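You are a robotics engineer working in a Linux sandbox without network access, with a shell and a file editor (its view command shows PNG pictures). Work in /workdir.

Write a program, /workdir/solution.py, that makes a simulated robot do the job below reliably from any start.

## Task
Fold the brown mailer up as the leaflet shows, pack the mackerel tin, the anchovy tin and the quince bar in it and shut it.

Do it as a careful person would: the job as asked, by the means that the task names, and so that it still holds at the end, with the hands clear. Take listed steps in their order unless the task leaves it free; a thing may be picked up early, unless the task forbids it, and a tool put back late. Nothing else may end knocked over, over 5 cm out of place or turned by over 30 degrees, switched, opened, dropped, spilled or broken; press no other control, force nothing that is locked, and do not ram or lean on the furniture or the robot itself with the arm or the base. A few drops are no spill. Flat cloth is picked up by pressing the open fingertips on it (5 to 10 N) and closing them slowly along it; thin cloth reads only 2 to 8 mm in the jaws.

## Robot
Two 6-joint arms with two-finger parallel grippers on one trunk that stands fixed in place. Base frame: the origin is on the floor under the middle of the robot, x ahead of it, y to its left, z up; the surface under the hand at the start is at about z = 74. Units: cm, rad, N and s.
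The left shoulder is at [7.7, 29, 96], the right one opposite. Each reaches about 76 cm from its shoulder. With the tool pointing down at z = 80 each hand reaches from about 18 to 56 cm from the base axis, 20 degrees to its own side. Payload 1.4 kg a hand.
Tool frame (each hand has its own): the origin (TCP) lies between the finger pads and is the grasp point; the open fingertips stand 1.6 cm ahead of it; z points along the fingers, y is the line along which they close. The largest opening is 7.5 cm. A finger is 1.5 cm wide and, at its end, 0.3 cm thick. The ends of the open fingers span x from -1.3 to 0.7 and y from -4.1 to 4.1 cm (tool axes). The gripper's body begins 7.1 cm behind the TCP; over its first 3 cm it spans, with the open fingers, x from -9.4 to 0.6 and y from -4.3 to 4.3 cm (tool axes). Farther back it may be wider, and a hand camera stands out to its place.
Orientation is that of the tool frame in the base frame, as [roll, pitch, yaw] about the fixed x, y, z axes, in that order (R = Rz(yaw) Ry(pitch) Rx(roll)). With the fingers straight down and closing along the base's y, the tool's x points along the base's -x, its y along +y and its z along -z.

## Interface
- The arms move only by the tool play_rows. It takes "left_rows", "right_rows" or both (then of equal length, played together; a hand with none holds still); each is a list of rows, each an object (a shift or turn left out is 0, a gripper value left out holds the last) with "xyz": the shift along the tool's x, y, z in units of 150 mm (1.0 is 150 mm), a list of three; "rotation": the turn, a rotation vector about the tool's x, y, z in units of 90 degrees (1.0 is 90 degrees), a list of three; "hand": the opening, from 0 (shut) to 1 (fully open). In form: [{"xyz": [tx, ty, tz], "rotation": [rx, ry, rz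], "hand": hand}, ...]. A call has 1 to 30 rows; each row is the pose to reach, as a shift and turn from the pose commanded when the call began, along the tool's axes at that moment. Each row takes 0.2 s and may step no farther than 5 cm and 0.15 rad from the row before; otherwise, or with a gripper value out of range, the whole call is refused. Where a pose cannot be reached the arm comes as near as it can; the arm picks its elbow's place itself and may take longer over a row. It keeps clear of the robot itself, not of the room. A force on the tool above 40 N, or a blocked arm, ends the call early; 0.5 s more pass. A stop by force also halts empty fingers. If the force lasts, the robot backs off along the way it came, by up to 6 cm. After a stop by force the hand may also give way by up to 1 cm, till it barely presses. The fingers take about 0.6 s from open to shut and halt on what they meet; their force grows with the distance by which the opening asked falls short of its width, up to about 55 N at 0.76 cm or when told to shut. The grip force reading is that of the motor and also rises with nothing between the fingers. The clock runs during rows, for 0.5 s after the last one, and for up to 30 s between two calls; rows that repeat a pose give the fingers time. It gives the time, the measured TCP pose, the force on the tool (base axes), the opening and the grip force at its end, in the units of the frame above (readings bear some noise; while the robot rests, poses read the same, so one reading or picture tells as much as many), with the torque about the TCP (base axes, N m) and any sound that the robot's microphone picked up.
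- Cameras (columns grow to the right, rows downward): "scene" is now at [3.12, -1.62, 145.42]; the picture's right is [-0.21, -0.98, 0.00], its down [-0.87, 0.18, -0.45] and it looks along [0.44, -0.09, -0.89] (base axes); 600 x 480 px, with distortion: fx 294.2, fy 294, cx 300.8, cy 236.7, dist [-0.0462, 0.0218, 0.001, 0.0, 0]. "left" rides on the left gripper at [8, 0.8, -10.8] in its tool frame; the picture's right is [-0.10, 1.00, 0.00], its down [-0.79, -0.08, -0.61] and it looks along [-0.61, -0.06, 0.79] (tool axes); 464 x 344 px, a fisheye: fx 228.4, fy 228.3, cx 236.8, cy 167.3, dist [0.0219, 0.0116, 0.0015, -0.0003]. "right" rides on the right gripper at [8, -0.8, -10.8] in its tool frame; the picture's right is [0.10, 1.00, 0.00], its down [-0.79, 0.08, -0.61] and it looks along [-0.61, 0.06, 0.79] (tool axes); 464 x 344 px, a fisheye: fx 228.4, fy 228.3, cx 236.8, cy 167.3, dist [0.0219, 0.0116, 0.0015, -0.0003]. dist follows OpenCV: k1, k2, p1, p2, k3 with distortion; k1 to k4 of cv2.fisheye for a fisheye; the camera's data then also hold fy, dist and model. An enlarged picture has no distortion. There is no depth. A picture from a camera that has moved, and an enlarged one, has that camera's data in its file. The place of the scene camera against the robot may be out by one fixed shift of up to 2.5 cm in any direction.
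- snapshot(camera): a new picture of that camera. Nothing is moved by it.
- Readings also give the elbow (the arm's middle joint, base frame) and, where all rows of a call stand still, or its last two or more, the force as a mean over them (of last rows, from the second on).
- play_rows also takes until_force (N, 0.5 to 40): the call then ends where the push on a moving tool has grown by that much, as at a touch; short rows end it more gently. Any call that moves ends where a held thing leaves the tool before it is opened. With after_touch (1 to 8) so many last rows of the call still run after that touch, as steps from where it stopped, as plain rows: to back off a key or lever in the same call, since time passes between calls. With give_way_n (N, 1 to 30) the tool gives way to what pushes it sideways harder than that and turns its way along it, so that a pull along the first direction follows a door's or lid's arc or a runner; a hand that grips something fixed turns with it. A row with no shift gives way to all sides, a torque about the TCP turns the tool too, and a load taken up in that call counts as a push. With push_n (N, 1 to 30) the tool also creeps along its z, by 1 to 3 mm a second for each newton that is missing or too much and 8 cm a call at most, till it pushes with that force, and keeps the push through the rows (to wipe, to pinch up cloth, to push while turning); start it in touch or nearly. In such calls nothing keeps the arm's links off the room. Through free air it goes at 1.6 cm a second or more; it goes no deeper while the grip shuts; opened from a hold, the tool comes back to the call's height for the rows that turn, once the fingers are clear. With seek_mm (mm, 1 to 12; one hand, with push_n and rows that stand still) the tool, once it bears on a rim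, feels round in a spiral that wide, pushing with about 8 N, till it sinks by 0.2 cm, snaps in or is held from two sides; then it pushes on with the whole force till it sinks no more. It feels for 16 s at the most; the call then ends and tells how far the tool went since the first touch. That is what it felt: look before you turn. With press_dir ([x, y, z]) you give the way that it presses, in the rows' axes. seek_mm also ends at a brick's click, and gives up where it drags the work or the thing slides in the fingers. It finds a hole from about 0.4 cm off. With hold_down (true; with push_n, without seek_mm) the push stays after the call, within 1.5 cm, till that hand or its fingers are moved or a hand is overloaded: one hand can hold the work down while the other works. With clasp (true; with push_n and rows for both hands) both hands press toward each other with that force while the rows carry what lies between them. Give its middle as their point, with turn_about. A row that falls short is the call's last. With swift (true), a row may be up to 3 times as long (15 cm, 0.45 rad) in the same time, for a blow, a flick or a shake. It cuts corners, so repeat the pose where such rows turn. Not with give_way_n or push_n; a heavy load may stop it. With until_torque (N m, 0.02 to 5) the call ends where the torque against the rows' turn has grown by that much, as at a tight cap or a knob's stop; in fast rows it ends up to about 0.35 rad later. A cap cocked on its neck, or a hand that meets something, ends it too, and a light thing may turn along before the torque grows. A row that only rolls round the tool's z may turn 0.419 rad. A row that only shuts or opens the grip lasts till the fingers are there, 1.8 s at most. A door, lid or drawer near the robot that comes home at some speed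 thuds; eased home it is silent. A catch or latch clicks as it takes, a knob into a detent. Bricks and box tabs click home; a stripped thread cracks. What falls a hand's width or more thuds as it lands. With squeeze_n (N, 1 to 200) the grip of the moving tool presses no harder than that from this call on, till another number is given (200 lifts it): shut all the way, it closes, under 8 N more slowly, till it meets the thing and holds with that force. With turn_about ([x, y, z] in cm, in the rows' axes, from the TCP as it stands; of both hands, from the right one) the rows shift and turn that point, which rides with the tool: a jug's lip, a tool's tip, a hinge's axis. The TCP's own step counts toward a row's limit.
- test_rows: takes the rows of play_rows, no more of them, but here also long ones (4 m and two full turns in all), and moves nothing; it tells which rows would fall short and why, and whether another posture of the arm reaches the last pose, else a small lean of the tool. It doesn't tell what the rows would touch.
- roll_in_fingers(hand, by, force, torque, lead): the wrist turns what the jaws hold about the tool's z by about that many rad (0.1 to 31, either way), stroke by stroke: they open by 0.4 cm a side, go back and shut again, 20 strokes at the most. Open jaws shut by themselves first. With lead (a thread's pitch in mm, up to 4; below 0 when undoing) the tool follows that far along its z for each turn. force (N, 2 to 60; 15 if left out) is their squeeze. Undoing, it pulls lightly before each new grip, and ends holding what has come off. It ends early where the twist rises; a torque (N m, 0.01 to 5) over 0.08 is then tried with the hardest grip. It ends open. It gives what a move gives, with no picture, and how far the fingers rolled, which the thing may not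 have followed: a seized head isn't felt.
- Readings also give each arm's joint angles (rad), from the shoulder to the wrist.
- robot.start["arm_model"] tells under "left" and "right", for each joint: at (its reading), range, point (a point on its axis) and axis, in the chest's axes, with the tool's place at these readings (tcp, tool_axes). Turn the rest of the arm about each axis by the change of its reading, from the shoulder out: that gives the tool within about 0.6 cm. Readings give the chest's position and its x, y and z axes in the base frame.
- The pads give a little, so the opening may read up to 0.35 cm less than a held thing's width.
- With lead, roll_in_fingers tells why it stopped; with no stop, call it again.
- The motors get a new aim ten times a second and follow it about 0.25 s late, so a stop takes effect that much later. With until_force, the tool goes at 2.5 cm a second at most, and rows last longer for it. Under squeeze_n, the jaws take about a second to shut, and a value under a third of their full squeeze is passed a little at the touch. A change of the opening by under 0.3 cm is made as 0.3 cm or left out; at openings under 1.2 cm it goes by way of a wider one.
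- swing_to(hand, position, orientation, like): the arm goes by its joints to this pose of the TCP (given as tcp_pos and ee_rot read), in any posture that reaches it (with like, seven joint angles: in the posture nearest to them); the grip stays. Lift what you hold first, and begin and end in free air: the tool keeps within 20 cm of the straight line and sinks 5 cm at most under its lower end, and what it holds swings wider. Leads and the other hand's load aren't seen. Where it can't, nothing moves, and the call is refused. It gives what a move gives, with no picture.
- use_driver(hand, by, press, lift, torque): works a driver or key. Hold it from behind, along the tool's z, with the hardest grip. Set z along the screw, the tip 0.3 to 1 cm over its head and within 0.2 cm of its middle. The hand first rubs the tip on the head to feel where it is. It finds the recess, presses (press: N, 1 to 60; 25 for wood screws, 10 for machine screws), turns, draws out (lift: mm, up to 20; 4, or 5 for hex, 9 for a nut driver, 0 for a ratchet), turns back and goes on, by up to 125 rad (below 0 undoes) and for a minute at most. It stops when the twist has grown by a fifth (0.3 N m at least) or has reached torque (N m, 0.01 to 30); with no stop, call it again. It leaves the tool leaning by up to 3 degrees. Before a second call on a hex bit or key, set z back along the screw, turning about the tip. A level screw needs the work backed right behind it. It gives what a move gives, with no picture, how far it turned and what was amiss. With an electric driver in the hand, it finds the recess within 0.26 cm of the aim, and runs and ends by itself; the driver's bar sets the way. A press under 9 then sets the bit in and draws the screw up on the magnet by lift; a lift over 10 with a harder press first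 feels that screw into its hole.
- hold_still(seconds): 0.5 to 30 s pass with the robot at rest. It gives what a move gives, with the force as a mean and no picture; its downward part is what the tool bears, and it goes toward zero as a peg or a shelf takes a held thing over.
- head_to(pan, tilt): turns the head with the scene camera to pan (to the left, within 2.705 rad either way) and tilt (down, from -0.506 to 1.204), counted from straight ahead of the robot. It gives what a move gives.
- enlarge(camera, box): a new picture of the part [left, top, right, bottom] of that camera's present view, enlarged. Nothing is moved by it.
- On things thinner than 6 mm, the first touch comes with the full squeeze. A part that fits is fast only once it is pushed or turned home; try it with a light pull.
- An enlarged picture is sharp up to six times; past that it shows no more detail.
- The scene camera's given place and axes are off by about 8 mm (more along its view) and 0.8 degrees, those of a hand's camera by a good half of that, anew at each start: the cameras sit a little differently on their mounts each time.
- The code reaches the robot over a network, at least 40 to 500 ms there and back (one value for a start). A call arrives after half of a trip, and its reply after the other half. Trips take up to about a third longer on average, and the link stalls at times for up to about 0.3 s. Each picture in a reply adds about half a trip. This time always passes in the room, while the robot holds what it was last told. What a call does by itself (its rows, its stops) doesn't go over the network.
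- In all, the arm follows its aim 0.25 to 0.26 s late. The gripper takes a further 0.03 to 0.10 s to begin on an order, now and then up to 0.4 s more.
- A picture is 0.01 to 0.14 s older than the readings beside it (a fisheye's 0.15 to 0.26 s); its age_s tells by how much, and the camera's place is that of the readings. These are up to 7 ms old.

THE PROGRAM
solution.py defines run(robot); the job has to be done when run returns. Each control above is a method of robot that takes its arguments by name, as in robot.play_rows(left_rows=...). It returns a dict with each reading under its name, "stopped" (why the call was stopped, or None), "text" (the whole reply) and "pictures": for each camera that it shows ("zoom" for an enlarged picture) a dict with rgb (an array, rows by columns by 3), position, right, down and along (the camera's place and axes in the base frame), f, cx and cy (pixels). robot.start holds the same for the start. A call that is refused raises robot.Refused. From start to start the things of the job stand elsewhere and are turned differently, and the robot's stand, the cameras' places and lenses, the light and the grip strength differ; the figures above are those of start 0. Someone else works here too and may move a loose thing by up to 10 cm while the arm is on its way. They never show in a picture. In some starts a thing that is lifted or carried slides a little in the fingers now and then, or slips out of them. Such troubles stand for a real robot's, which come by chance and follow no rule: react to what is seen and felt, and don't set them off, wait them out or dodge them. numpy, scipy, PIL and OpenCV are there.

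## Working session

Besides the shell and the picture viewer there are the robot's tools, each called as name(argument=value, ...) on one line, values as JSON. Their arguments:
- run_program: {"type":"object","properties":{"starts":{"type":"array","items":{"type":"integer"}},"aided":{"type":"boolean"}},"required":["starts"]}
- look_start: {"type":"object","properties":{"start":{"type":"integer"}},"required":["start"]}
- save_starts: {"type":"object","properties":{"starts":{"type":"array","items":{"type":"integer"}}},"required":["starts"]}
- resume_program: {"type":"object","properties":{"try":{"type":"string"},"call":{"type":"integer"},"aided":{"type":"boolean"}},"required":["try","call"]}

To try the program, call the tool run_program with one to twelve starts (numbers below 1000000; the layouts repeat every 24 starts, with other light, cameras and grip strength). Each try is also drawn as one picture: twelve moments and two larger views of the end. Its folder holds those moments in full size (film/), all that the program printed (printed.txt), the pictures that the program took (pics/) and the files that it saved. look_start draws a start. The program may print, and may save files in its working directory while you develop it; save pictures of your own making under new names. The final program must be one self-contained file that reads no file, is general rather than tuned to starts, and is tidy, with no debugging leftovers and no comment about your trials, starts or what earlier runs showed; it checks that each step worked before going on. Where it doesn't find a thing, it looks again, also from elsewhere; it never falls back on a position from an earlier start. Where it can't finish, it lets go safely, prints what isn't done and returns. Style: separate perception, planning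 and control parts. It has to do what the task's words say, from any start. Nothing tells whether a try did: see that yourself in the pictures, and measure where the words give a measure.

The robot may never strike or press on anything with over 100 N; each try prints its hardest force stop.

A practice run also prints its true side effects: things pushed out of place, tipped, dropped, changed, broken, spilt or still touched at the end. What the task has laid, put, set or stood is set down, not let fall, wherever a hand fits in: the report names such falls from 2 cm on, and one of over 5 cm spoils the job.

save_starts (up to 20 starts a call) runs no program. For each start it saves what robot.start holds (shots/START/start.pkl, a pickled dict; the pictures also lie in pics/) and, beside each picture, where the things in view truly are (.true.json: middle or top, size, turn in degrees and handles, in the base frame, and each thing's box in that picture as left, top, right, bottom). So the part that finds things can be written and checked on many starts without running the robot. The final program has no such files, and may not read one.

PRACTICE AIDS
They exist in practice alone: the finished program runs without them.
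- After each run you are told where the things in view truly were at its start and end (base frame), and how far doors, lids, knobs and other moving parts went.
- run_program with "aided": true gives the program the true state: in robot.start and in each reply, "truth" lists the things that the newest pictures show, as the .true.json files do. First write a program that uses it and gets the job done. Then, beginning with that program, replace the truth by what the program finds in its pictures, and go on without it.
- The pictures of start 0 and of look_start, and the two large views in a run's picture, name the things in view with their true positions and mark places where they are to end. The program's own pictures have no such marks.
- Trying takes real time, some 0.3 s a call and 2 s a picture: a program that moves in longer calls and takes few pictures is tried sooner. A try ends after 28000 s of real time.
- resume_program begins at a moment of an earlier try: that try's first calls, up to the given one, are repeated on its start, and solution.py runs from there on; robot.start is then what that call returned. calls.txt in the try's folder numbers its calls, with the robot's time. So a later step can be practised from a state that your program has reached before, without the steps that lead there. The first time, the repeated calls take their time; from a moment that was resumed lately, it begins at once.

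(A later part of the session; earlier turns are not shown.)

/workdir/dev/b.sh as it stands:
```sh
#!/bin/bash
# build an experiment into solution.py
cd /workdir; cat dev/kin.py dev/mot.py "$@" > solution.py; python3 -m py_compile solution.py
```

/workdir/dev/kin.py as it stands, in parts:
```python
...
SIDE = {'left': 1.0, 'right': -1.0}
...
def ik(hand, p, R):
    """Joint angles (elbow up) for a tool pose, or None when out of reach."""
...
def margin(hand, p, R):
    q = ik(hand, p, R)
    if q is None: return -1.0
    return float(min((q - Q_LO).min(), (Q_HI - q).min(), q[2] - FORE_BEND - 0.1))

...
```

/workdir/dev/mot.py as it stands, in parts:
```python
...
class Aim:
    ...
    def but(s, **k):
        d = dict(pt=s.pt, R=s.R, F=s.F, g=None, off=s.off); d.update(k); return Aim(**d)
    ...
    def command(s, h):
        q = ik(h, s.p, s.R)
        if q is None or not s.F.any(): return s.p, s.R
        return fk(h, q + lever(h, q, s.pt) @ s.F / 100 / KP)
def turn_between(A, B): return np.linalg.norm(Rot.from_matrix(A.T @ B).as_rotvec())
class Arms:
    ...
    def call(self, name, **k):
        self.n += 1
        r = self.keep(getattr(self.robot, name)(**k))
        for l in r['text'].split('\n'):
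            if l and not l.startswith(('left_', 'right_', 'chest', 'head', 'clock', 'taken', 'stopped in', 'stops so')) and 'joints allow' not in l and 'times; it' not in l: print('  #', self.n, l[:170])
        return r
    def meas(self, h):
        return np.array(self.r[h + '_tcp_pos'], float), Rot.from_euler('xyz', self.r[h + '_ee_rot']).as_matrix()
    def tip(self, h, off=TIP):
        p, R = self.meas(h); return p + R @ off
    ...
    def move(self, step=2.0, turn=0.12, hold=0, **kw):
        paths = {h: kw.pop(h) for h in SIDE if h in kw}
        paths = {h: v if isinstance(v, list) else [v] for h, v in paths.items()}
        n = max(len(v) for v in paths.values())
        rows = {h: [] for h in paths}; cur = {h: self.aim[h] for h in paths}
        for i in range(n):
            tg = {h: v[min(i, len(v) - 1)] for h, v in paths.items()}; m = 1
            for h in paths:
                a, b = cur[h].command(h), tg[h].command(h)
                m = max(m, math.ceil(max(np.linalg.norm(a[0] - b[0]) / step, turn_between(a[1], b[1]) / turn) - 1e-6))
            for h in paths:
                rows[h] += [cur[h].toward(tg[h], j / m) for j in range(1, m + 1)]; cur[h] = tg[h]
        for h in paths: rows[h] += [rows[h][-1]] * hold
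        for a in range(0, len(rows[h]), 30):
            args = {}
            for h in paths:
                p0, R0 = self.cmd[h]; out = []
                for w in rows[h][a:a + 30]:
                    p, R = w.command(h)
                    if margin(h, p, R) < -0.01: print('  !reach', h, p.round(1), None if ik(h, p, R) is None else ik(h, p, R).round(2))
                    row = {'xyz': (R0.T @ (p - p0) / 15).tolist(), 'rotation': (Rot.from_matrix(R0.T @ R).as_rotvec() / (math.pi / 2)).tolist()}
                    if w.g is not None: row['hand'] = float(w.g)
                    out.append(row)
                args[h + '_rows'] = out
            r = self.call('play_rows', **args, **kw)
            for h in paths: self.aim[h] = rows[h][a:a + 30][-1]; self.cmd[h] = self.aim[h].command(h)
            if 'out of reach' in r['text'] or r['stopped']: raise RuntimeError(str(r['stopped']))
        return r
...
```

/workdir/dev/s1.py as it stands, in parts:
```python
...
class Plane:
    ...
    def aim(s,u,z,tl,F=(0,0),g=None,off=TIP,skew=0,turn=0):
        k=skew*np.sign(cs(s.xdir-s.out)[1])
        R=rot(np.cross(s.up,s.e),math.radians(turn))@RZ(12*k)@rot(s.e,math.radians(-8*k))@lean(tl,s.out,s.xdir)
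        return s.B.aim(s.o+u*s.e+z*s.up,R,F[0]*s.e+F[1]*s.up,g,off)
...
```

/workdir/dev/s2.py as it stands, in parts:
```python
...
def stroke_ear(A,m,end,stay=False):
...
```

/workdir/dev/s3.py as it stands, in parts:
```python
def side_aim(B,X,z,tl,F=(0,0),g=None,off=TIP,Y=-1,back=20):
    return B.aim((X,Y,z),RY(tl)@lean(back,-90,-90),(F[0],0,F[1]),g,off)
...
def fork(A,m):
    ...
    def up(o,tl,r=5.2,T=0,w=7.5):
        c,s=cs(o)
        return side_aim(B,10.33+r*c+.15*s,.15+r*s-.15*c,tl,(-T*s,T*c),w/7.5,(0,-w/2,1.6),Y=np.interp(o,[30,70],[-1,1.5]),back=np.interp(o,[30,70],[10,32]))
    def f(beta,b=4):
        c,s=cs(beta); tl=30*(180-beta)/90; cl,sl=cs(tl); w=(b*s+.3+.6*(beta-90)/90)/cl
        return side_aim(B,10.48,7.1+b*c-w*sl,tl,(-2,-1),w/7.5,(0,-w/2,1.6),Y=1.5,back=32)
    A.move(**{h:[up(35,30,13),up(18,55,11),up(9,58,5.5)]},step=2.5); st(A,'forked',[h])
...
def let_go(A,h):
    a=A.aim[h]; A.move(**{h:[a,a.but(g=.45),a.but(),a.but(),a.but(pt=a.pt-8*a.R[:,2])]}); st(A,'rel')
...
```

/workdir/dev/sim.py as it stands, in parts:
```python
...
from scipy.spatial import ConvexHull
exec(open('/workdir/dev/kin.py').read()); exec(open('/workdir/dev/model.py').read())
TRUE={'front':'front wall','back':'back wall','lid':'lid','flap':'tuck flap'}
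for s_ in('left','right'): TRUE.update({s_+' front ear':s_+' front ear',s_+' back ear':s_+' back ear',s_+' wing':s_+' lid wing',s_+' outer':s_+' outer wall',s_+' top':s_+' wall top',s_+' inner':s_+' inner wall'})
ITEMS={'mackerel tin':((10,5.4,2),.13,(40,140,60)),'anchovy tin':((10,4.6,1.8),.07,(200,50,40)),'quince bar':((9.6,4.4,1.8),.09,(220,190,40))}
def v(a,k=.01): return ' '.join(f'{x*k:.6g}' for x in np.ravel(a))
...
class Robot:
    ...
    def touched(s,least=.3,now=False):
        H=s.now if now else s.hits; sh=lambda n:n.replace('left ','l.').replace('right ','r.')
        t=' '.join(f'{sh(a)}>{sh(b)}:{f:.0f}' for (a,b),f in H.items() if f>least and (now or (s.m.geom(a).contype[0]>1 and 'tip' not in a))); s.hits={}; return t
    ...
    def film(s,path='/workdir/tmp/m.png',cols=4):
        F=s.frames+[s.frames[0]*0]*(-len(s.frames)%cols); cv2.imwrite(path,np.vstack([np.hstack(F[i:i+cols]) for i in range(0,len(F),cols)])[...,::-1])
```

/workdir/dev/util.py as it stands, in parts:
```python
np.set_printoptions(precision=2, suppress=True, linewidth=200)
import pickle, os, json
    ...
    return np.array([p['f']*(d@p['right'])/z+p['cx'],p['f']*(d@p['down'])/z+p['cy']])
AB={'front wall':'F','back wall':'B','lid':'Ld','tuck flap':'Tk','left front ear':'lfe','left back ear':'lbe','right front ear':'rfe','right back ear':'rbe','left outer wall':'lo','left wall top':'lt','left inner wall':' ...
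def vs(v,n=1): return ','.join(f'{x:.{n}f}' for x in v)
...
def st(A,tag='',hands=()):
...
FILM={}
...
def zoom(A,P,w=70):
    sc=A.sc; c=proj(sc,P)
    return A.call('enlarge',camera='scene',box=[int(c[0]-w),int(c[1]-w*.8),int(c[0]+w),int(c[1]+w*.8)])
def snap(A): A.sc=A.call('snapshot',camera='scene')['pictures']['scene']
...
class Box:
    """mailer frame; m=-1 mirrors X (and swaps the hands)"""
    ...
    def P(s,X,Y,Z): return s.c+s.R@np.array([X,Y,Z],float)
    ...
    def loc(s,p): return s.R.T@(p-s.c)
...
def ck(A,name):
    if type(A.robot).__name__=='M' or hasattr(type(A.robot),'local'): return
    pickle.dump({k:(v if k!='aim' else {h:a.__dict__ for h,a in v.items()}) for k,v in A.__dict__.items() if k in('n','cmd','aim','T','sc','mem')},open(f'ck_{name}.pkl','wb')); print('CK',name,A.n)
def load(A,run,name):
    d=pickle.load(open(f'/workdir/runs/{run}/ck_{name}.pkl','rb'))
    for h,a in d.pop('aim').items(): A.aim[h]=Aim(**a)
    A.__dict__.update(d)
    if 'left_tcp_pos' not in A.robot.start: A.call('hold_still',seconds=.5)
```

View /workdir/tmp/leaf.png

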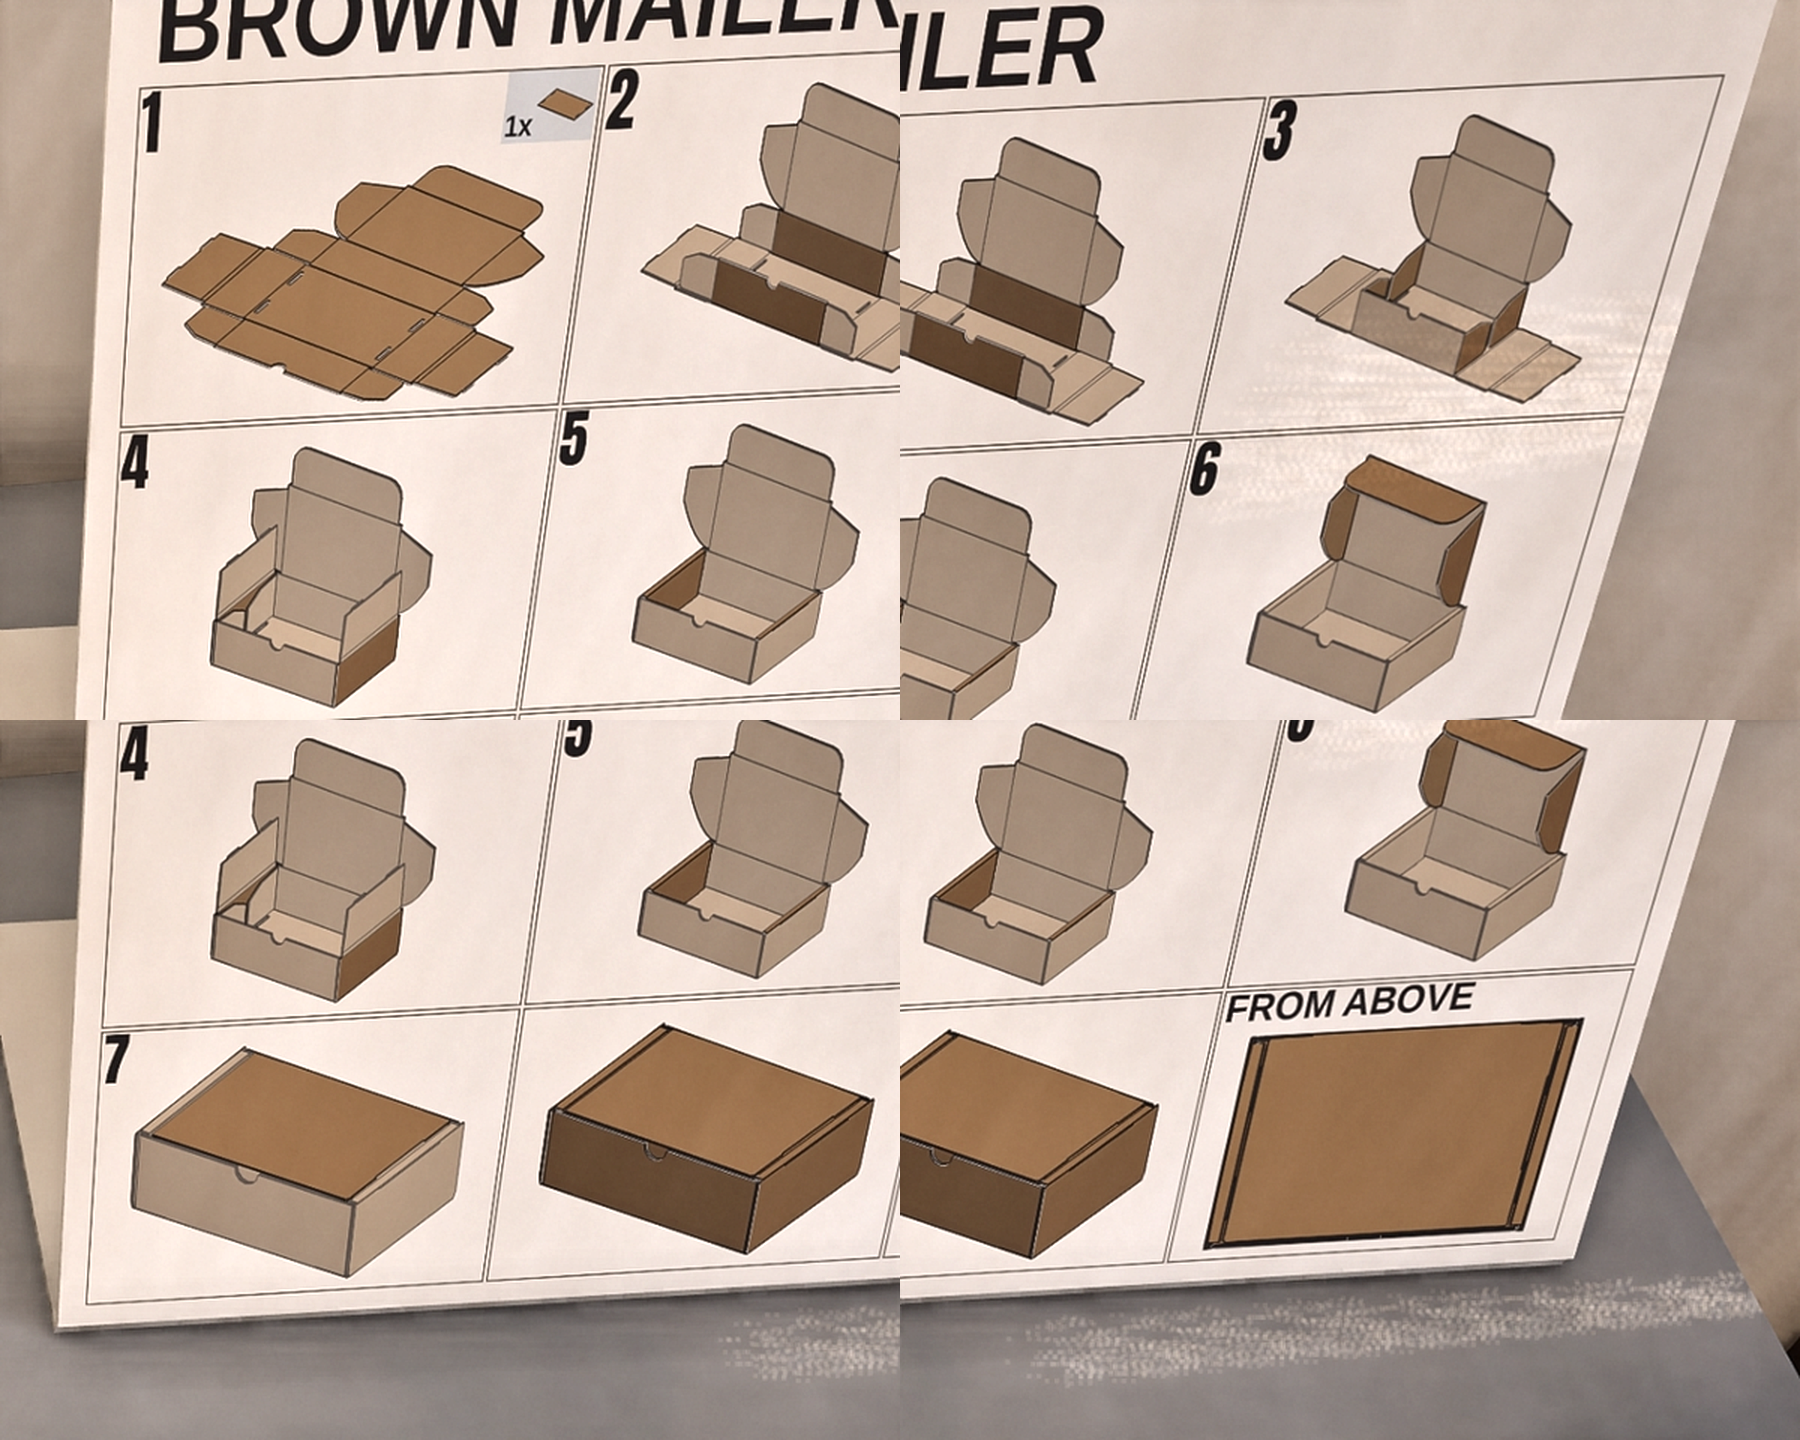

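```bash
cd /workdir; cat >> dev/s3.py <<'EOF'
def seat(A,m,back=45,Y=3.2):
    B=Box(A,m); h=B.Rt; palm=np.array([0,0,-7.1])
    a=side_aim(B,10,3,0,g=.17,Y=Y,back=back)
    A.move(**{h:[A.aim[h].but(g=.17)]*3+[a]},step=1); st(A,'leant',[h])
    p=a.p+a.R@palm
    for z,N in ((7.4,0),(7,6),(6.8,14),(6.8,20),(6.8,26),(6.8,31)):
        p[2]=74+z; A.move(**{h:a.but(pt=p,off=palm,F=(0,0,-N))},step=.6,turn=.05,hold=1); st(A,N,[h]); print('   tip',vs(B.loc(A.tip(h))),A.r[h+'_force'])
    A.move(**{h:[A.aim[h].but(g=0)]*3}); st(A,'shut',[h])
EOF
cat > tmp/t1.py <<'EOF'
import sys,time; sys.path[:0]=['/workdir','/workdir/dev']
import sim,solution; from solution import *
b={'front':(160,86),'back':(160,84)}; b.update({f'{s} {e} ear':(165,86) for s in SIDE for e in('front','back')})
b['right inner']=(155,85); b['right outer']=(55,23)
r=sim.Robot(int(sys.argv[1]),(39,0,-90),b,err=int(sys.argv[2]),items={'mackerel tin':(33,46,0),'anchovy tin':(45,48,0),'quince bar':(38,-42,0)}); A=Arms(r); r.gap=-1; t=time.time()
snap(A); stroke_ear(A,-1,1,True); fork(A,1)
FILM.update(az=250,el=20,scale=9,size=(330,280),at=(38,-9,82))
try: seat(A,1); print(r.touched(now=True))
except Exception as e: print(repr(e))
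r.film(cols=4)
EOF
cat > dev/e1.py <<'EOF'
def run(robot):
    A=Arms(robot); load(A,'068_start23','fork'); snap(A); st(A,'start',['right'])
    try: seat(A,1)
    except RuntimeError as e: print(e); st(A,'stop',['right']); return
    zoom(A,Box(A).P(10,0,5),50); A.call('snapshot',camera='right')
    A.move(right=A.aim['right'].but(F=(0,0,0))); let_go(A,'right'); snap(A); st(A,'end')
EOF
dev/b.sh dev/util.py dev/s1.py dev/s2.py dev/s3.py dev/e1.py; python tmp/t1.py 0 0
```

```text
3 on box 39.0,0.0,74.2 -90 t0 F=86 B=84 lfe=86 lbe=88 rfe=86 rbe=86 ro=23 ri=84  |l -10.9,1.4,6.4 F 2.0,1.1,-4.6 w3.99  
4 down B=91 lbe=90  |l -10.7,1.3,6.0 F 1.8,-0.4,-6.3 w2.87  
5 stay  |l -10.7,1.2,6.0 F 1.2,-0.7,-15.0 w3.07  
6 forked  |r 16.0,-0.4,1.2 F -1.6,0.4,-0.6  
7 upright box 39.3,0.0,74.2 -89 t0 lbe=92 rfe=88 rbe=89 ro=77 ri=80 rw=-3  |r 11.6,0.3,4.2 F -6.3,1.5,-2.1  
8 near Ld=-2 ro=80 ri=89  |r 11.3,0.3,4.4 F -4.5,0.6,-1.2 w5.99  
9 120 lbe=95 ro=83 rt=3 ri=119 rw=-0  |r 11.0,0.6,4.0 F -3.7,3.2,-7.1 w4.22  
10 150 Ld=-8 lbe=97 ro=85 rt=-3 ri=131 rw=4  |r 10.4,0.6,4.4 F -2.4,4.7,-9.6 w3.57  
11 170 box 39.8,0.3,74.2 -88 t0 Ld=-11 lbe=99 rt=-2 rw=10  |r 9.8,0.6,4.6 F -1.0,3.9,-8.0 w3.36  
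12 shut ro=87 rt=-0 ri=134 rw=15  |r 9.1,0.7,4.7 F 1.5,3.5,-6.7 w3.15  r.mid-1>r.top:12
13 leant box 40.6,0.2,74.2 -84 t0 B=89 rfe=90 ro=90 rt=17 ri=139 rw=39  |r 9.6,0.8,4.6 F -1.1,16.1,-17.4 w1.75  r.mid-1>r.top:11 r.mid-1>r.outer:2
14 0 box 42.0,0.6,74.2 -83 t0 lbe=95 rt=31 ri=133  |r 9.4,-5.3,10.4 F -4.6,16.9,-25.2 w1.55  r.mid-1>r.outer:26 r.mid-1>r.top:5
   tip 9.5,4.0,4.5 [np.float64(-13.20968195314545), np.float64(-6.4834082663461645), np.float64(25.372208554646697)]
15 6 F=88 Ld=-8 rt=47 ri=126 rw=41  |r 9.4,-5.0,9.4 F -4.0,10.5,-24.4 w1.41  r.mid-1>r.outer:25
   tip 9.7,4.6,3.7 [np.float64(-8.253924728492567), np.float64(-4.041174947261181), np.float64(22.26096079094523)]
16 14 Ld=-5 rt=57 ri=121 rw=32  |r 9.7,-4.9,7.5 F -0.8,-1.4,-15.4 w1.32  r.mid-1>r.outer:14 r.root-1>r.outer:8
   tip 9.8,4.4,1.7 [np.float64(1.8352042089998486), np.float64(-1.048796086574891), np.float64(13.89372473373186)]
17 20 Ld=-3 rt=61 ri=118 rw=23  |r 9.7,-5.0,7.1 F -0.2,-2.1,-18.9 w1.28  r.root-1>r.outer:4 r.body>r.top:17
   tip 9.8,4.1,1.2 [np.float64(2.9461195055001963), np.float64(-0.19628560514306648), np.float64(18.416587540015957)]
18 26 B=90 rw=20  |r 9.7,-5.0,7.1 F -0.2,-1.9,-24.8 w1.27  r.root-1>r.outer:3 r.body>r.top:21
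   tip 9.8,4.0,1.1 [np.float64(2.9210936446890456), np.float64(-0.13435908151294587), np.float64(24.433634887423654)]
19 31 lfe=84 rt=63 ri=117  |r 9.7,-5.1,7.1 F -0.3,-1.7,-29.7 w1.27  r.root-1>r.outer:3 r.body>r.top:26
   tip 9.8,4.0,1.1 [np.float64(2.9023048282379222), np.float64(-0.08862578363199781), np.float64(29.44563115011955)]
20 shut  |r 9.9,-5.1,7.1 F -0.5,-0.9,-31.6 w0.89  r.mid-1>r.outer:31 r.root-1>r.outer:35 r.body>r.top:27
r.front ear>r.outer:4 r.front ear>r.inner:21 l.tip1>l.front ear:9 r.wing>r.top:5 r.back ear>r.outer:4 r.back ear>r.inner:24 l.tip-1>l.back ear:6 r.tip-1>r.outer:31 r.mid-1>r.outer:31 r.body>r.top:26 r.tip1>r.inner:51
```

resume_program(try="068_start23", call=140, aided=true)

```text
start 23: the program ran to its end; ended at 327 s after 8 calls; force stops 0; side effects: prize box right inner is still touched; prize box left back ear is still touched; picture: runs/069_start23/film.png
truly, at the start (base frame, cm): brown mailer middle [43.9, 2.1, 74.1], turned 170.0 degrees; mackerel tin middle [63.2, 33.2, 75.0], turned 96.0 degrees; brown mailer inside top [43.8, 1.7, 74.3], turned 170.0 degrees; anchovy tin middle [47.4, 36.6, 74.9], turned -20.0 degrees; quince bar middle [51.7, -30.6, 74.9], turned 93.0 degrees; brown mailer right back ear middle [29.5, -4.8, 74.1], turned to 0.0 degrees (shut 90.0, open 0.0); brown mailer right lid wing middle [29.1, -14.6, 74.1], turned to 0.0 degrees (shut 90.0, open 0.0); brown mailer right front ear middle [32.9, 13.7, 74.1], turned to -0.0 degrees (shut 90.0, open 0.0); brown mailer back wall middle [42.2, -7.3, 74.1], turned to -0.0 degrees (shut 90.0, open 0.0); brown mailer lid middle [40.5, -16.5, 74.1], turned to 0.0 degrees (shut 90.0, open 0.0); brown mailer right outer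 wall middle [30.6, 4.5, 74.1], turned to -0.0 degrees (shut 90.0, open 0.0); brown mailer right wall top middle [27.2, 5.2, 74.1], turned to 0.0 degrees (shut 90.0, open 0.0); brown mailer right inner wall middle [23.8, 5.8, 74.1], turned to 0.0 degrees (shut 90.0, open 0.0); brown mailer front wall middle [45.6, 11.5, 74.1], turned to 0.0 degrees (shut 90.0, open 0.0); brown mailer tuck flap middle [38.8, -25.4, 74.1], turned to -0.0 degrees (shut 90.0, open 0.0); brown mailer left lid wing middle [51.8, -18.7, 74.1], turned to 0.0 degrees (shut 90.0, open 0.0)
truly, at the end (base frame, cm): brown mailer middle [40.6, 1.1, 74.1], turned -81.0 degrees; mackerel tin middle [63.2, 33.2, 75.0], turned 96.0 degrees; brown mailer inside top [41.0, 1.2, 74.3], turned -81.0 degrees; anchovy tin middle [47.4, 36.6, 74.9], turned -20.0 degrees; quince bar middle [51.7, -30.6, 74.9], turned 93.0 degrees; brown mailer right back ear middle [45.9, -8.1, 77.4], turned to 90.4 degrees (shut 90.0, open 0.0); brown mailer right inner wall middle [42.4, -9.8, 80.3], turned to 89.2 degrees (shut 90.0, open 0.0); brown mailer left front ear middle [35.3, 10.3, 77.3], turned to 90.4 degrees (shut 90.0, open 0.0); brown mailer left back ear middle [42.6, 11.8, 77.4], turned to 86.6 degrees (shut 90.0, open 0.0); brown mailer right lid wing middle [49.7, -9.1, 86.8], turned to 0.4 degrees (shut 90.0, open 0.0); brown mailer right wall top middle [42.9, -12.8, 79.6], turned to 30.2 degrees (shut 90.0, open 0.0); brown mailer right outer wall middle [42.6, -10.9, 76.7], turned to 53.8 degrees (shut 90.0, open 0.0); brown mailer left outer wall middle [38.3, 14.4, 74.2], turned to 0.4 degrees (shut 90.0, open 0.0); brown mailer right front ear middle [38.6, -9.4, 77.3], turned to 87.9 degrees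 (shut 90.0, open 0.0); brown mailer left lid wing middle [45.9, 13.7, 86.8], turned to 0.0 degrees (shut 90.0, open 0.0); brown mailer back wall middle [47.1, 2.2, 77.3], turned to 85.9 degrees (shut 90.0, open 0.0)
truly, parts that move: brown mailer right back ear turns from 90 (shut) to 0 (open) degrees: 0 at the start, 0 to 103.3 on the way, 90.4 at the end; brown mailer right lid wing turns from 90 (shut) to 0 (open) degrees: 0 at the start, 0 to 0.4 on the way, 0.4 at the end; brown mailer right front ear turns from 90 (shut) to 0 (open) degrees: -0 at the start, -0 to 90.1 on the way, 87.9 at the end; brown mailer back wall turns from 90 (shut) to 0 (open) degrees: -0 at the start, -0 to 85.9 on the way, 85.9 at the end; brown mailer lid turns from 90 (shut) to 0 (open) degrees: 0 at the start, -0.2 to 0 on the way, -0.2 at the end; brown mailer right outer wall turns from 90 (shut) to 0 (open) degrees: -0 at the start, -0 to 90.5 on the way, 53.8 at the end; brown mailer right wall top turns from 90 (shut) to 0 (open) degrees: 0 at the start, 0 to 30.2 on the way, 30.2 at the end; brown mailer right inner wall turns from 90 (shut) to 0 (open) degrees: 0 at the start, 0 to 154.3 on the way, 89.2 at the end
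141 start box 38.8,0.6,74.1 -91 t0 F=87 B=83 lfe=98 lbe=92 rfe=88 rbe=85 ro=52 rt=28 ri=84  |r 10.6,-3.6,10.0 F 0.3,-0.4,2.9 w3.33
142 leant box 40.6,1.1,74.1 -81 t0 lbe=101 rbe=99 ro=59 ri=88  |r 9.4,3.1,7.1 F -0.3,1.2,-7.6 w1.22
143 0  |r 8.0,-2.7,11.8 F -1.5,0.0,-14.7 w1.22
   tip 7.3,7.8,7.0 [-0.1, -0.7, 9.3]
144 6 rbe=100  |r 7.9,-2.5,11.4 F -2.4,0.9,-21.0 w1.22
   tip 7.2,8.0,6.8 [-1.3, -1.8, 14.4]
145 14 B=85 rbe=102  |r 8.0,-2.4,11.1 F -3.0,0.8,-27.8 w1.22
   tip 7.3,8.2,6.5 [-0.4, -1.8, 18.2]
146 20 ro=61  |r 8.0,-2.4,10.7 F -2.9,-1.0,-31.1 w1.22
   tip 7.3,8.2,6.2 [0.0, -0.2, 20.9]
147 26  |r 8.0,-2.5,10.4 F -3.0,-1.2,-35.5 w1.2
   tip 7.4,8.1,5.8 [-0.8, -0.8, 22.9]
stopped in row 5 (right hand): the arm was blocked (hand on something outside); the commanded pose is now the measured one
148 stop lfe=91 lbe=87 rbe=90 ro=54  |r 7.9,-1.9,11.4 F -5.2,2.0,-46.0 w1.22
```

```bash
cd /workdir; python - <<'EOF'
s=open('dev/s3.py').read()
s=s.replace("Y=np.interp(o,[30,70],[-1,1.5]),back=np.interp(o,[30,70],[10,32])","back=np.interp(o,[30,70],[10,20])").replace(",Y=1.5,back=32)",")")
open('dev/s3.py','w').write(s)
EOF
cat > dev/e1.py <<'EOF'
def run(robot):
    A=Arms(robot); load(A,'068_start23','str'); snap(A); st(A,'start',['right']); fork(A,1); ck(A,'fork')
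    try: seat(A,1)
    except RuntimeError as e: print(e); st(A,'stop',['right']); return
    zoom(A,Box(A).P(10,0,5),50); A.call('snapshot',camera='right')
    A.move(right=A.aim['right'].but(F=(0,0,0))); let_go(A,'right'); snap(A); st(A,'end')
EOF
dev/b.sh dev/util.py dev/s1.py dev/s2.py dev/s3.py dev/e1.py; python tmp/t1.py 0 0 | cut -c1-170
```

```text
3 on box 39.0,0.0,74.2 -90 t0 F=86 B=84 lfe=86 lbe=88 rfe=86 rbe=86 ro=23 ri=84  |l -10.9,1.4,6.4 F 2.0,1.1,-4.6 w3.99  
4 down B=91 lbe=90  |l -10.7,1.3,6.0 F 1.8,-0.4,-6.3 w2.87  
5 stay  |l -10.7,1.2,6.0 F 1.2,-0.7,-15.0 w3.07  
6 forked  |r 16.0,-0.4,1.2 F -1.6,0.4,-0.6  
7 upright Ld=-2 lbe=93 rfe=88 rbe=89 ro=81 ri=80 rw=-3  |r 11.4,-0.7,4.9 F -6.4,0.7,-2.9  
8 near box 38.6,0.4,74.2 -93 t0 lbe=96  |r 11.3,-0.7,4.8 F -4.1,0.4,-2.0 w5.99  
9 120 ro=84 rt=3 ri=116  |r 10.9,-0.4,4.2 F -3.0,1.8,-6.7 w4.21  
10 150 lbe=98 ro=86 ri=128  |r 10.5,-0.4,4.3 F -2.3,2.9,-9.8 w3.17  r.knob>flap:3
11 170 box 39.0,0.6,74.2 -92 t0 lbe=100 rt=13 ri=124  |r 10.0,-0.4,4.5 F -1.0,2.6,-8.7 w2.98  r.knob>flap:2
12 shut rt=15 ri=125 rw=-1  |r 9.3,-0.4,4.6 F 1.0,2.3,-7.5 w2.7  
13 leant box 41.7,0.9,74.2 -86 t0 F=89 B=87 Ld=-18 lfe=95 lbe=89 rfe=90 ro=90 ri=139 rw=34  |r 9.7,-0.2,5.1 F -0.6,11.3,-12.6 w1.6  
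14 0 box 42.0,1.1,74.2 -85 t0 Ld=-16 rt=21 ri=137  |r 9.2,-6.5,10.9 F -5.5,20.3,-29.9 w1.63  
   tip 9.1,3.9,5.1 [np.float64(-15.449678906672242), np.float64(-6.535026211210175), np.float64(30.90537674664275)]
RuntimeError('force 41')
```

resume_program(try="068_start23", call=131, aided=true)

```text
start 23: the program crashed; ended at 304 s after 7 calls; force stops 0; side effects: prize box right side is still touched; prize box right inner is still touched; prize box left back ear is still touched; picture: runs/070_start23/film.png
truly, at the start (base frame, cm): brown mailer middle [43.9, 2.1, 74.1], turned 170.0 degrees; mackerel tin middle [63.2, 33.2, 75.0], turned 96.0 degrees; brown mailer inside top [43.8, 1.7, 74.3], turned 170.0 degrees; anchovy tin middle [47.4, 36.6, 74.9], turned -20.0 degrees; quince bar middle [51.7, -30.6, 74.9], turned 93.0 degrees; brown mailer right back ear middle [29.5, -4.8, 74.1], turned to 0.0 degrees (shut 90.0, open 0.0); brown mailer right lid wing middle [29.1, -14.6, 74.1], turned to 0.0 degrees (shut 90.0, open 0.0); brown mailer right front ear middle [32.9, 13.7, 74.1], turned to -0.0 degrees (shut 90.0, open 0.0); brown mailer back wall middle [42.2, -7.3, 74.1], turned to -0.0 degrees (shut 90.0, open 0.0); brown mailer lid middle [40.5, -16.5, 74.1], turned to 0.0 degrees (shut 90.0, open 0.0); brown mailer right outer wall middle [30.6, 4.5, 74.1], turned to -0.0 degrees (shut 90.0, open 0.0); brown mailer right wall top middle [27.2, 5.2, 74.1], turned to 0.0 degrees (shut 90.0, open 0.0); brown mailer right inner wall middle [23.8, 5.8, 74.1], turned to 0.0 degrees (shut 90.0, open 0.0); brown mailer front wall middle [45.6, 11.5, 74.1], turned to 0.0 degrees (shut 90.0, open 0.0); brown mailer tuck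 flap middle [38.8, -25.4, 74.1], turned to -0.0 degrees (shut 90.0, open 0.0); brown mailer left lid wing middle [51.8, -18.7, 74.1], turned to 0.0 degrees (shut 90.0, open 0.0)
truly, at the end (base frame, cm): brown mailer middle [38.6, 0.7, 74.2], turned -91.0 degrees; mackerel tin middle [63.2, 33.2, 75.0], turned 96.0 degrees; brown mailer inside top [39.0, 0.7, 74.3], turned -91.0 degrees; anchovy tin middle [47.4, 36.6, 74.9], turned -20.0 degrees; quince bar middle [51.7, -30.6, 74.9], turned 93.0 degrees; brown mailer right wall top middle [38.4, -9.3, 80.7], turned to 41.8 degrees (shut 90.0, open 0.0); brown mailer right inner wall middle [38.4, -8.5, 77.9], turned to 126.2 degrees (shut 90.0, open 0.0); brown mailer right outer wall middle [38.4, -9.6, 77.3], turned to 90.4 degrees (shut 90.0, open 0.0); brown mailer right front ear middle [34.7, -9.2, 77.3], turned to 90.2 degrees (shut 90.0, open 0.0); brown mailer right back ear middle [42.3, -9.4, 77.5], turned to 89.9 degrees (shut 90.0, open 0.0); brown mailer left back ear middle [42.7, 10.8, 77.5], turned to 85.6 degrees (shut 90.0, open 0.0); brown mailer left front ear middle [35.1, 10.8, 77.3], turned to 90.4 degrees (shut 90.0, open 0.0); brown mailer left outer wall middle [38.9, 14.2, 74.2], turned to 0.6 degrees (shut 90.0, open 0.0); brown mailer left lid wing middle [46.8, 12.1, 86.7], turned to 0.0 degrees (shut 90.0, open 0.0); brown mailer back wall middle [45.4, 0.6, 77.3], turned to 83.2 degrees (shut 90.0, open 0.0); brown mailer front wall middle [32.0, 0.8, 77.3], turned to 86.8 degrees (shut 90.0, open 0.0)
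truly, parts that move: brown mailer right back ear turns from 90 (shut) to 0 (open) degrees: 0 at the start, 0 to 90 on the way, 89.9 at the end; brown mailer right lid wing turns from 90 (shut) to 0 (open) degrees: 0 at the start, 0 to 0.4 on the way, 0.4 at the end; brown mailer right front ear turns from 90 (shut) to 0 (open) degrees: -0 at the start, -0 to 90.2 on the way, 90.2 at the end; brown mailer back wall turns from 90 (shut) to 0 (open) degrees: -0 at the start, -0 to 83.2 on the way, 83.2 at the end; brown mailer lid turns from 90 (shut) to 0 (open) degrees: 0 at the start, -0.1 to 0 on the way, -0.1 at the end; brown mailer right outer wall turns from 90 (shut) to 0 (open) degrees: -0 at the start, -0 to 90.4 on the way, 90.4 at the end; brown mailer right wall top turns from 90 (shut) to 0 (open) degrees: 0 at the start, 0 to 41.8 on the way, 41.8 at the end; brown mailer right inner wall turns from 90 (shut) to 0 (open) degrees: 0 at the start, 0 to 154.3 on the way, 126.2 at the end
132 start box 38.8,0.2,74.1 -90 t0 F=86 B=66 lfe=93 lbe=87 rfe=88 rbe=85 ro=25 rt=8 ri=74  |r 14.2,-1.1,11.4 F -0.1,-0.6,1.4 w3.72
133 forked B=82  |r 15.9,-0.6,1.1 F -1.1,0.2,-0.4
134 upright rfe=90 rbe=90 ro=90  |r 10.3,-0.9,5.3 F -2.1,-0.1,-0.2
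135 near lfe=95 lbe=89  |r 10.2,-1.1,5.3 F -1.6,-0.1,-0.2 w6.01
136 120 box 38.7,0.5,74.1 -91 t0 lfe=97 lbe=91 ri=102  |r 10.3,-0.8,4.1 F -1.6,0.8,-4.1 w4.24
137 150 lfe=98 ri=130  |r 10.2,-0.8,3.7 F -1.3,1.0,-3.9 w2.6
Traceback (most recent call last):
  File "solution.py", line 497, in run
    A=Arms(robot); load(A,'068_start23','str'); snap(A); st(A,'start',['right']); fork(A,1); ck(A,'fork')
                                                                                  ~~~~^^^^^
  File "solution.py", line 471, in fork
    A.move(**{h:[f(b) for b in part]},step=.5,turn=.05,hold=1); st(A,part[-1],[h])
    ~~~~~~^^^^^^^^^^^^^^^^^^^^^^^^^^^^^^^^^^^^^^^^^^^^^^^^^^^^
  File "solution.py", line 184, in move
    if 'out of reach' in r['text'] or r['stopped']: raise RuntimeError(str(r['stopped']))
                                                    ^^^^^^^^^^^^^^^^^^^^^^^^^^^^^^^^^^^^^
RuntimeError: stopped in row 4 (right hand): the held thing left the tool; the commanded pose is now the measured one
```

```bash
cd /workdir; python - <<'EOF'
s=open('dev/mot.py').read()
i=s.index("        for a in range(0, len(rows[h]), 30):"); j=s.index("np.set_printoptions")
s=s[:i]+'''        todo = [{h: (*rows[h][i].command(h), rows[h][i].g, rows[h][i]) for h in paths} for i in range(len(rows[h]))]
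        while todo:
            m = max(max(np.linalg.norm(w[0] - self.cmd[h][0]) / 4.9, turn_between(w[1], self.cmd[h][1]) / .147) for h, w in todo[0].items())
            if m > 1:
                todo.insert(0, {h: ((w[0] + self.cmd[h][0]) / 2, Rot.from_matrix([w[1], self.cmd[h][1]]).mean().as_matrix(), *w[2:]) for h, w in todo[0].items()}); continue
            n = 1
            while n < min(30, len(todo)) and all(np.linalg.norm(w[0] - todo[n - 1][h][0]) < 4.9 and turn_between(w[1], todo[n - 1][h][1]) < .147 for h, w in todo[n].items()): n += 1
            args = {}
            for h in paths:
                p0, R0 = self.cmd[h]; out = []
                for w in todo[:n]:
                    p, R, g, _ = w[h]
                    if margin(h, p, R) < -0.01: print('  !reach', h, p.round(1), None if ik(h, p, R) is None else ik(h, p, R).round(2))
                    row = {'xyz': (R0.T @ (p - p0) / 15).tolist(), 'rotation': (Rot.from_matrix(R0.T @ R).as_rotvec() / (math.pi / 2)).tolist()}
                    if g is not None: row['hand'] = float(g)
                    out.append(row)
                args[h + '_rows'] = out
            r = self.call('play_rows', **args, **kw)
            if r['stopped'] and 'left the tool' in r['stopped']:
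                n = int(r['stopped'].split()[3]); print('  # left the tool', n)
                for h in paths: self.aim[h] = todo[n - 1][h][3]; self.cmd[h] = self.meas(h)
                todo = todo[n - 1:]; continue
            for h in paths: self.aim[h] = todo[n - 1][h][3]; self.cmd[h] = todo[n - 1][h][:2]
            todo = todo[n:]
            if 'out of reach' in r['text'] or r['stopped']: raise RuntimeError(str(r['stopped']))
        return r
'''+s[j:]
open('dev/mot.py','w').write(s)
EOF
dev/b.sh dev/util.py dev/s1.py dev/s2.py dev/s3.py dev/e1.py; python tmp/t1.py 0 0 | cut -c1-170 | tail -3
```

```text
14 0 box 42.0,1.1,74.2 -85 t0 Ld=-16 rt=21 ri=137  |r 9.2,-6.5,10.9 F -5.5,20.3,-29.9 w1.63  
   tip 9.1,3.9,5.1 [np.float64(-15.449678906672242), np.float64(-6.535026211210175), np.float64(30.90537674664275)]
RuntimeError('force 41')
```

resume_program(try="068_start23", call=131, aided=true)

```text
start 23: the program ran to its end; ended at 331 s after 24 calls; force stops 0; side effects: prize box right side is still touched; prize box right inner is still touched; picture: runs/071_start23/film.png
truly, at the start (base frame, cm): brown mailer middle [43.9, 2.1, 74.1], turned 170.0 degrees; mackerel tin middle [63.2, 33.2, 75.0], turned 96.0 degrees; brown mailer inside top [43.8, 1.7, 74.3], turned 170.0 degrees; anchovy tin middle [47.4, 36.6, 74.9], turned -20.0 degrees; quince bar middle [51.7, -30.6, 74.9], turned 93.0 degrees; brown mailer right back ear middle [29.5, -4.8, 74.1], turned to 0.0 degrees (shut 90.0, open 0.0); brown mailer right lid wing middle [29.1, -14.6, 74.1], turned to 0.0 degrees (shut 90.0, open 0.0); brown mailer right front ear middle [32.9, 13.7, 74.1], turned to -0.0 degrees (shut 90.0, open 0.0); brown mailer back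 wall middle [42.2, -7.3, 74.1], turned to -0.0 degrees (shut 90.0, open 0.0); brown mailer lid middle [40.5, -16.5, 74.1], turned to 0.0 degrees (shut 90.0, open 0.0); brown mailer right outer wall middle [30.6, 4.5, 74.1], turned to -0.0 degrees (shut 90.0, open 0.0); brown mailer right wall top middle [27.2, 5.2, 74.1], turned to 0.0 degrees (shut 90.0, open 0.0); brown mailer right inner wall middle [23.8, 5.8, 74.1], turned to 0.0 degrees (shut 90.0, open 0.0); brown mailer front wall middle [45.6, 11.5, 74.1], turned to 0.0 degrees (shut 90.0, open 0.0); brown mailer tuck flap middle [38.8, -25.4, 74.1], turned to -0.0 degrees (shut 90.0, open 0.0); brown mailer left lid wing middle [51.8, -18.7, 74.1], turned to 0.0 degrees (shut 90.0, open 0.0)
truly, at the end (base frame, cm): brown mailer middle [37.9, -0.8, 74.4], turned -93.0 degrees; mackerel tin middle [63.2, 33.2, 75.0], turned 96.0 degrees; brown mailer inside top [38.3, -0.8, 74.5], turned -93.0 degrees; anchovy tin middle [47.4, 36.6, 74.9], turned -20.0 degrees; quince bar middle [51.7, -30.6, 74.9], turned 93.0 degrees; brown mailer right wall top middle [37.3, -11.2, 81.2], turned to 43.7 degrees (shut 90.0, open 0.0); brown mailer right front ear middle [33.6, -10.5, 77.8], turned to 89.1 degrees (shut 90.0, open 0.0); brown mailer right inner wall middle [37.4, -8.7, 79.3], turned to 92.0 degrees (shut 90.0, open 0.0); brown mailer right outer wall middle [37.3, -11.3, 77.8], turned to 85.8 degrees (shut 90.0, open 0.0); brown mailer left back ear middle [42.3, 9.3, 77.5], turned to 84.6 degrees (shut 90.0, open 0.0); brown mailer left front ear middle [34.7, 9.5, 77.3], turned to 88.5 degrees (shut 90.0, open 0.0); brown mailer right back ear middle [41.2, -11.0, 78.0], turned to 88.9 degrees (shut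 90.0, open 0.0); brown mailer left outer wall middle [38.6, 12.7, 74.2], turned to 1.3 degrees (shut 90.0, open 0.0); brown mailer left lid wing middle [46.4, 10.6, 86.7], turned to 0.0 degrees (shut 90.0, open 0.0); brown mailer front wall middle [31.3, -0.3, 77.5], turned to 86.6 degrees (shut 90.0, open 0.0); brown mailer left wall top middle [38.8, 16.2, 74.2], turned to 0.3 degrees (shut 90.0, open 0.0)
truly, parts that move: brown mailer right back ear turns from 90 (shut) to 0 (open) degrees: 0 at the start, 0 to 90 on the way, 88.9 at the end; brown mailer right lid wing turns from 90 (shut) to 0 (open) degrees: 0 at the start, 0 to 0.4 on the way, 0.4 at the end; brown mailer right front ear turns from 90 (shut) to 0 (open) degrees: -0 at the start, -0 to 90 on the way, 89.1 at the end; brown mailer back wall turns from 90 (shut) to 0 (open) degrees: -0 at the start, -0 to 83.7 on the way, 83.7 at the end; brown mailer lid turns from 90 (shut) to 0 (open) degrees: 0 at the start, 0 to 0 on the way, 0 at the end; brown mailer right outer wall turns from 90 (shut) to 0 (open) degrees: -0 at the start, -0 to 90.5 on the way, 85.8 at the end; brown mailer right wall top turns from 90 (shut) to 0 (open) degrees: 0 at the start, 0 to 73.7 on the way, 43.7 at the end; brown mailer right inner wall turns from 90 (shut) to 0 (open) degrees: 0 at the start, 0 to 129.8 on the way, 92 at the end
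132 start box 38.8,0.2,74.1 -90 t0 F=86 B=66 lfe=93 lbe=87 rfe=88 rbe=85 ro=25 rt=8 ri=74  |r 14.2,-1.1,11.4 F -0.1,-0.6,1.4 w3.72
133 forked  |r 16.0,-0.6,1.1 F -0.8,-0.5,-0.4
134 upright rfe=90 rbe=90 ro=90  |r 10.3,-0.9,5.3 F -1.9,-0.3,0.1
135 near lfe=95 lbe=89  |r 10.2,-1.1,5.3 F -2.1,0.1,-1.3 w6.01
136 120 lfe=96 rt=11 ri=103  |r 10.2,-0.8,4.1 F -1.6,0.7,-4.0 w4.24
137 150 box 38.7,0.6,74.1 -91 t0 B=83 lfe=98 lbe=92 rt=15 ri=130  |r 10.3,-0.8,3.7 F -1.0,0.6,-3.4 w2.68
  # left the tool 5
139 170 box 38.8,0.9,74.1 -91 t0 lfe=90 lbe=85 rt=39 ri=126  |r 10.3,-0.6,3.6 F -0.8,0.5,-3.2 w1.61
140 shut box 38.8,0.5,74.2 -91 t0 lfe=84 rt=53  |r 10.0,-0.5,3.7 F -0.1,0.4,-3.5 w0.86
CK fork 140
141 leant box 40.4,0.5,74.2 -84 t0 rt=50 ri=123  |r 9.8,0.0,3.0 F 0.8,1.3,0.5 w1.35
142 0 box 40.9,0.8,74.1 -83 t0 lfe=86 rt=53  |r 9.2,-6.0,8.6 F -0.8,5.1,-8.2 w1.35
   tip 9.4,3.7,2.6 [-2.7, -2.2, 7.2]
143 6 rt=56 ri=121  |r 9.2,-6.0,7.9 F -0.4,2.6,-11.5 w1.33
   tip 9.5,3.8,1.9 [-2.1, -2.0, 12.0]
144 14  |r 9.2,-6.1,7.7 F -0.7,4.0,-20.9 w1.3
   tip 9.4,3.7,1.7 [-3.3, -2.2, 19.7]
  # left the tool 6
147 20 lfe=88 rt=60 ri=118  |r 9.4,-6.2,7.6 F -0.8,3.5,-25.8 w1.25
   tip 9.6,3.6,1.5 [-2.0, -2.1, 24.4]
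148 26 rt=62  |r 9.6,-6.5,7.0 F -0.4,1.9,-29.4 w1.25
   tip 9.9,3.2,0.9 [-1.2, 0.3, 26.9]
149 31 rt=71 ri=109  |r 9.6,-6.6,6.9 F -0.3,1.6,-33.6 w1.25
   tip 10.0,3.1,0.8 [-0.5, -0.4, 30.3]
150 shut box 41.2,0.7,74.1 -85 t0 rt=73 ri=107  |r 9.7,-6.5,6.9 F -0.7,2.6,-36.1 w0.96
154 rel box 37.6,-1.0,75.1 -94 t5 lo=2 ro=87 rt=46 ri=98 
155 end box 37.8,-0.9,74.5 -93 t2 rt=44 ri=93
```

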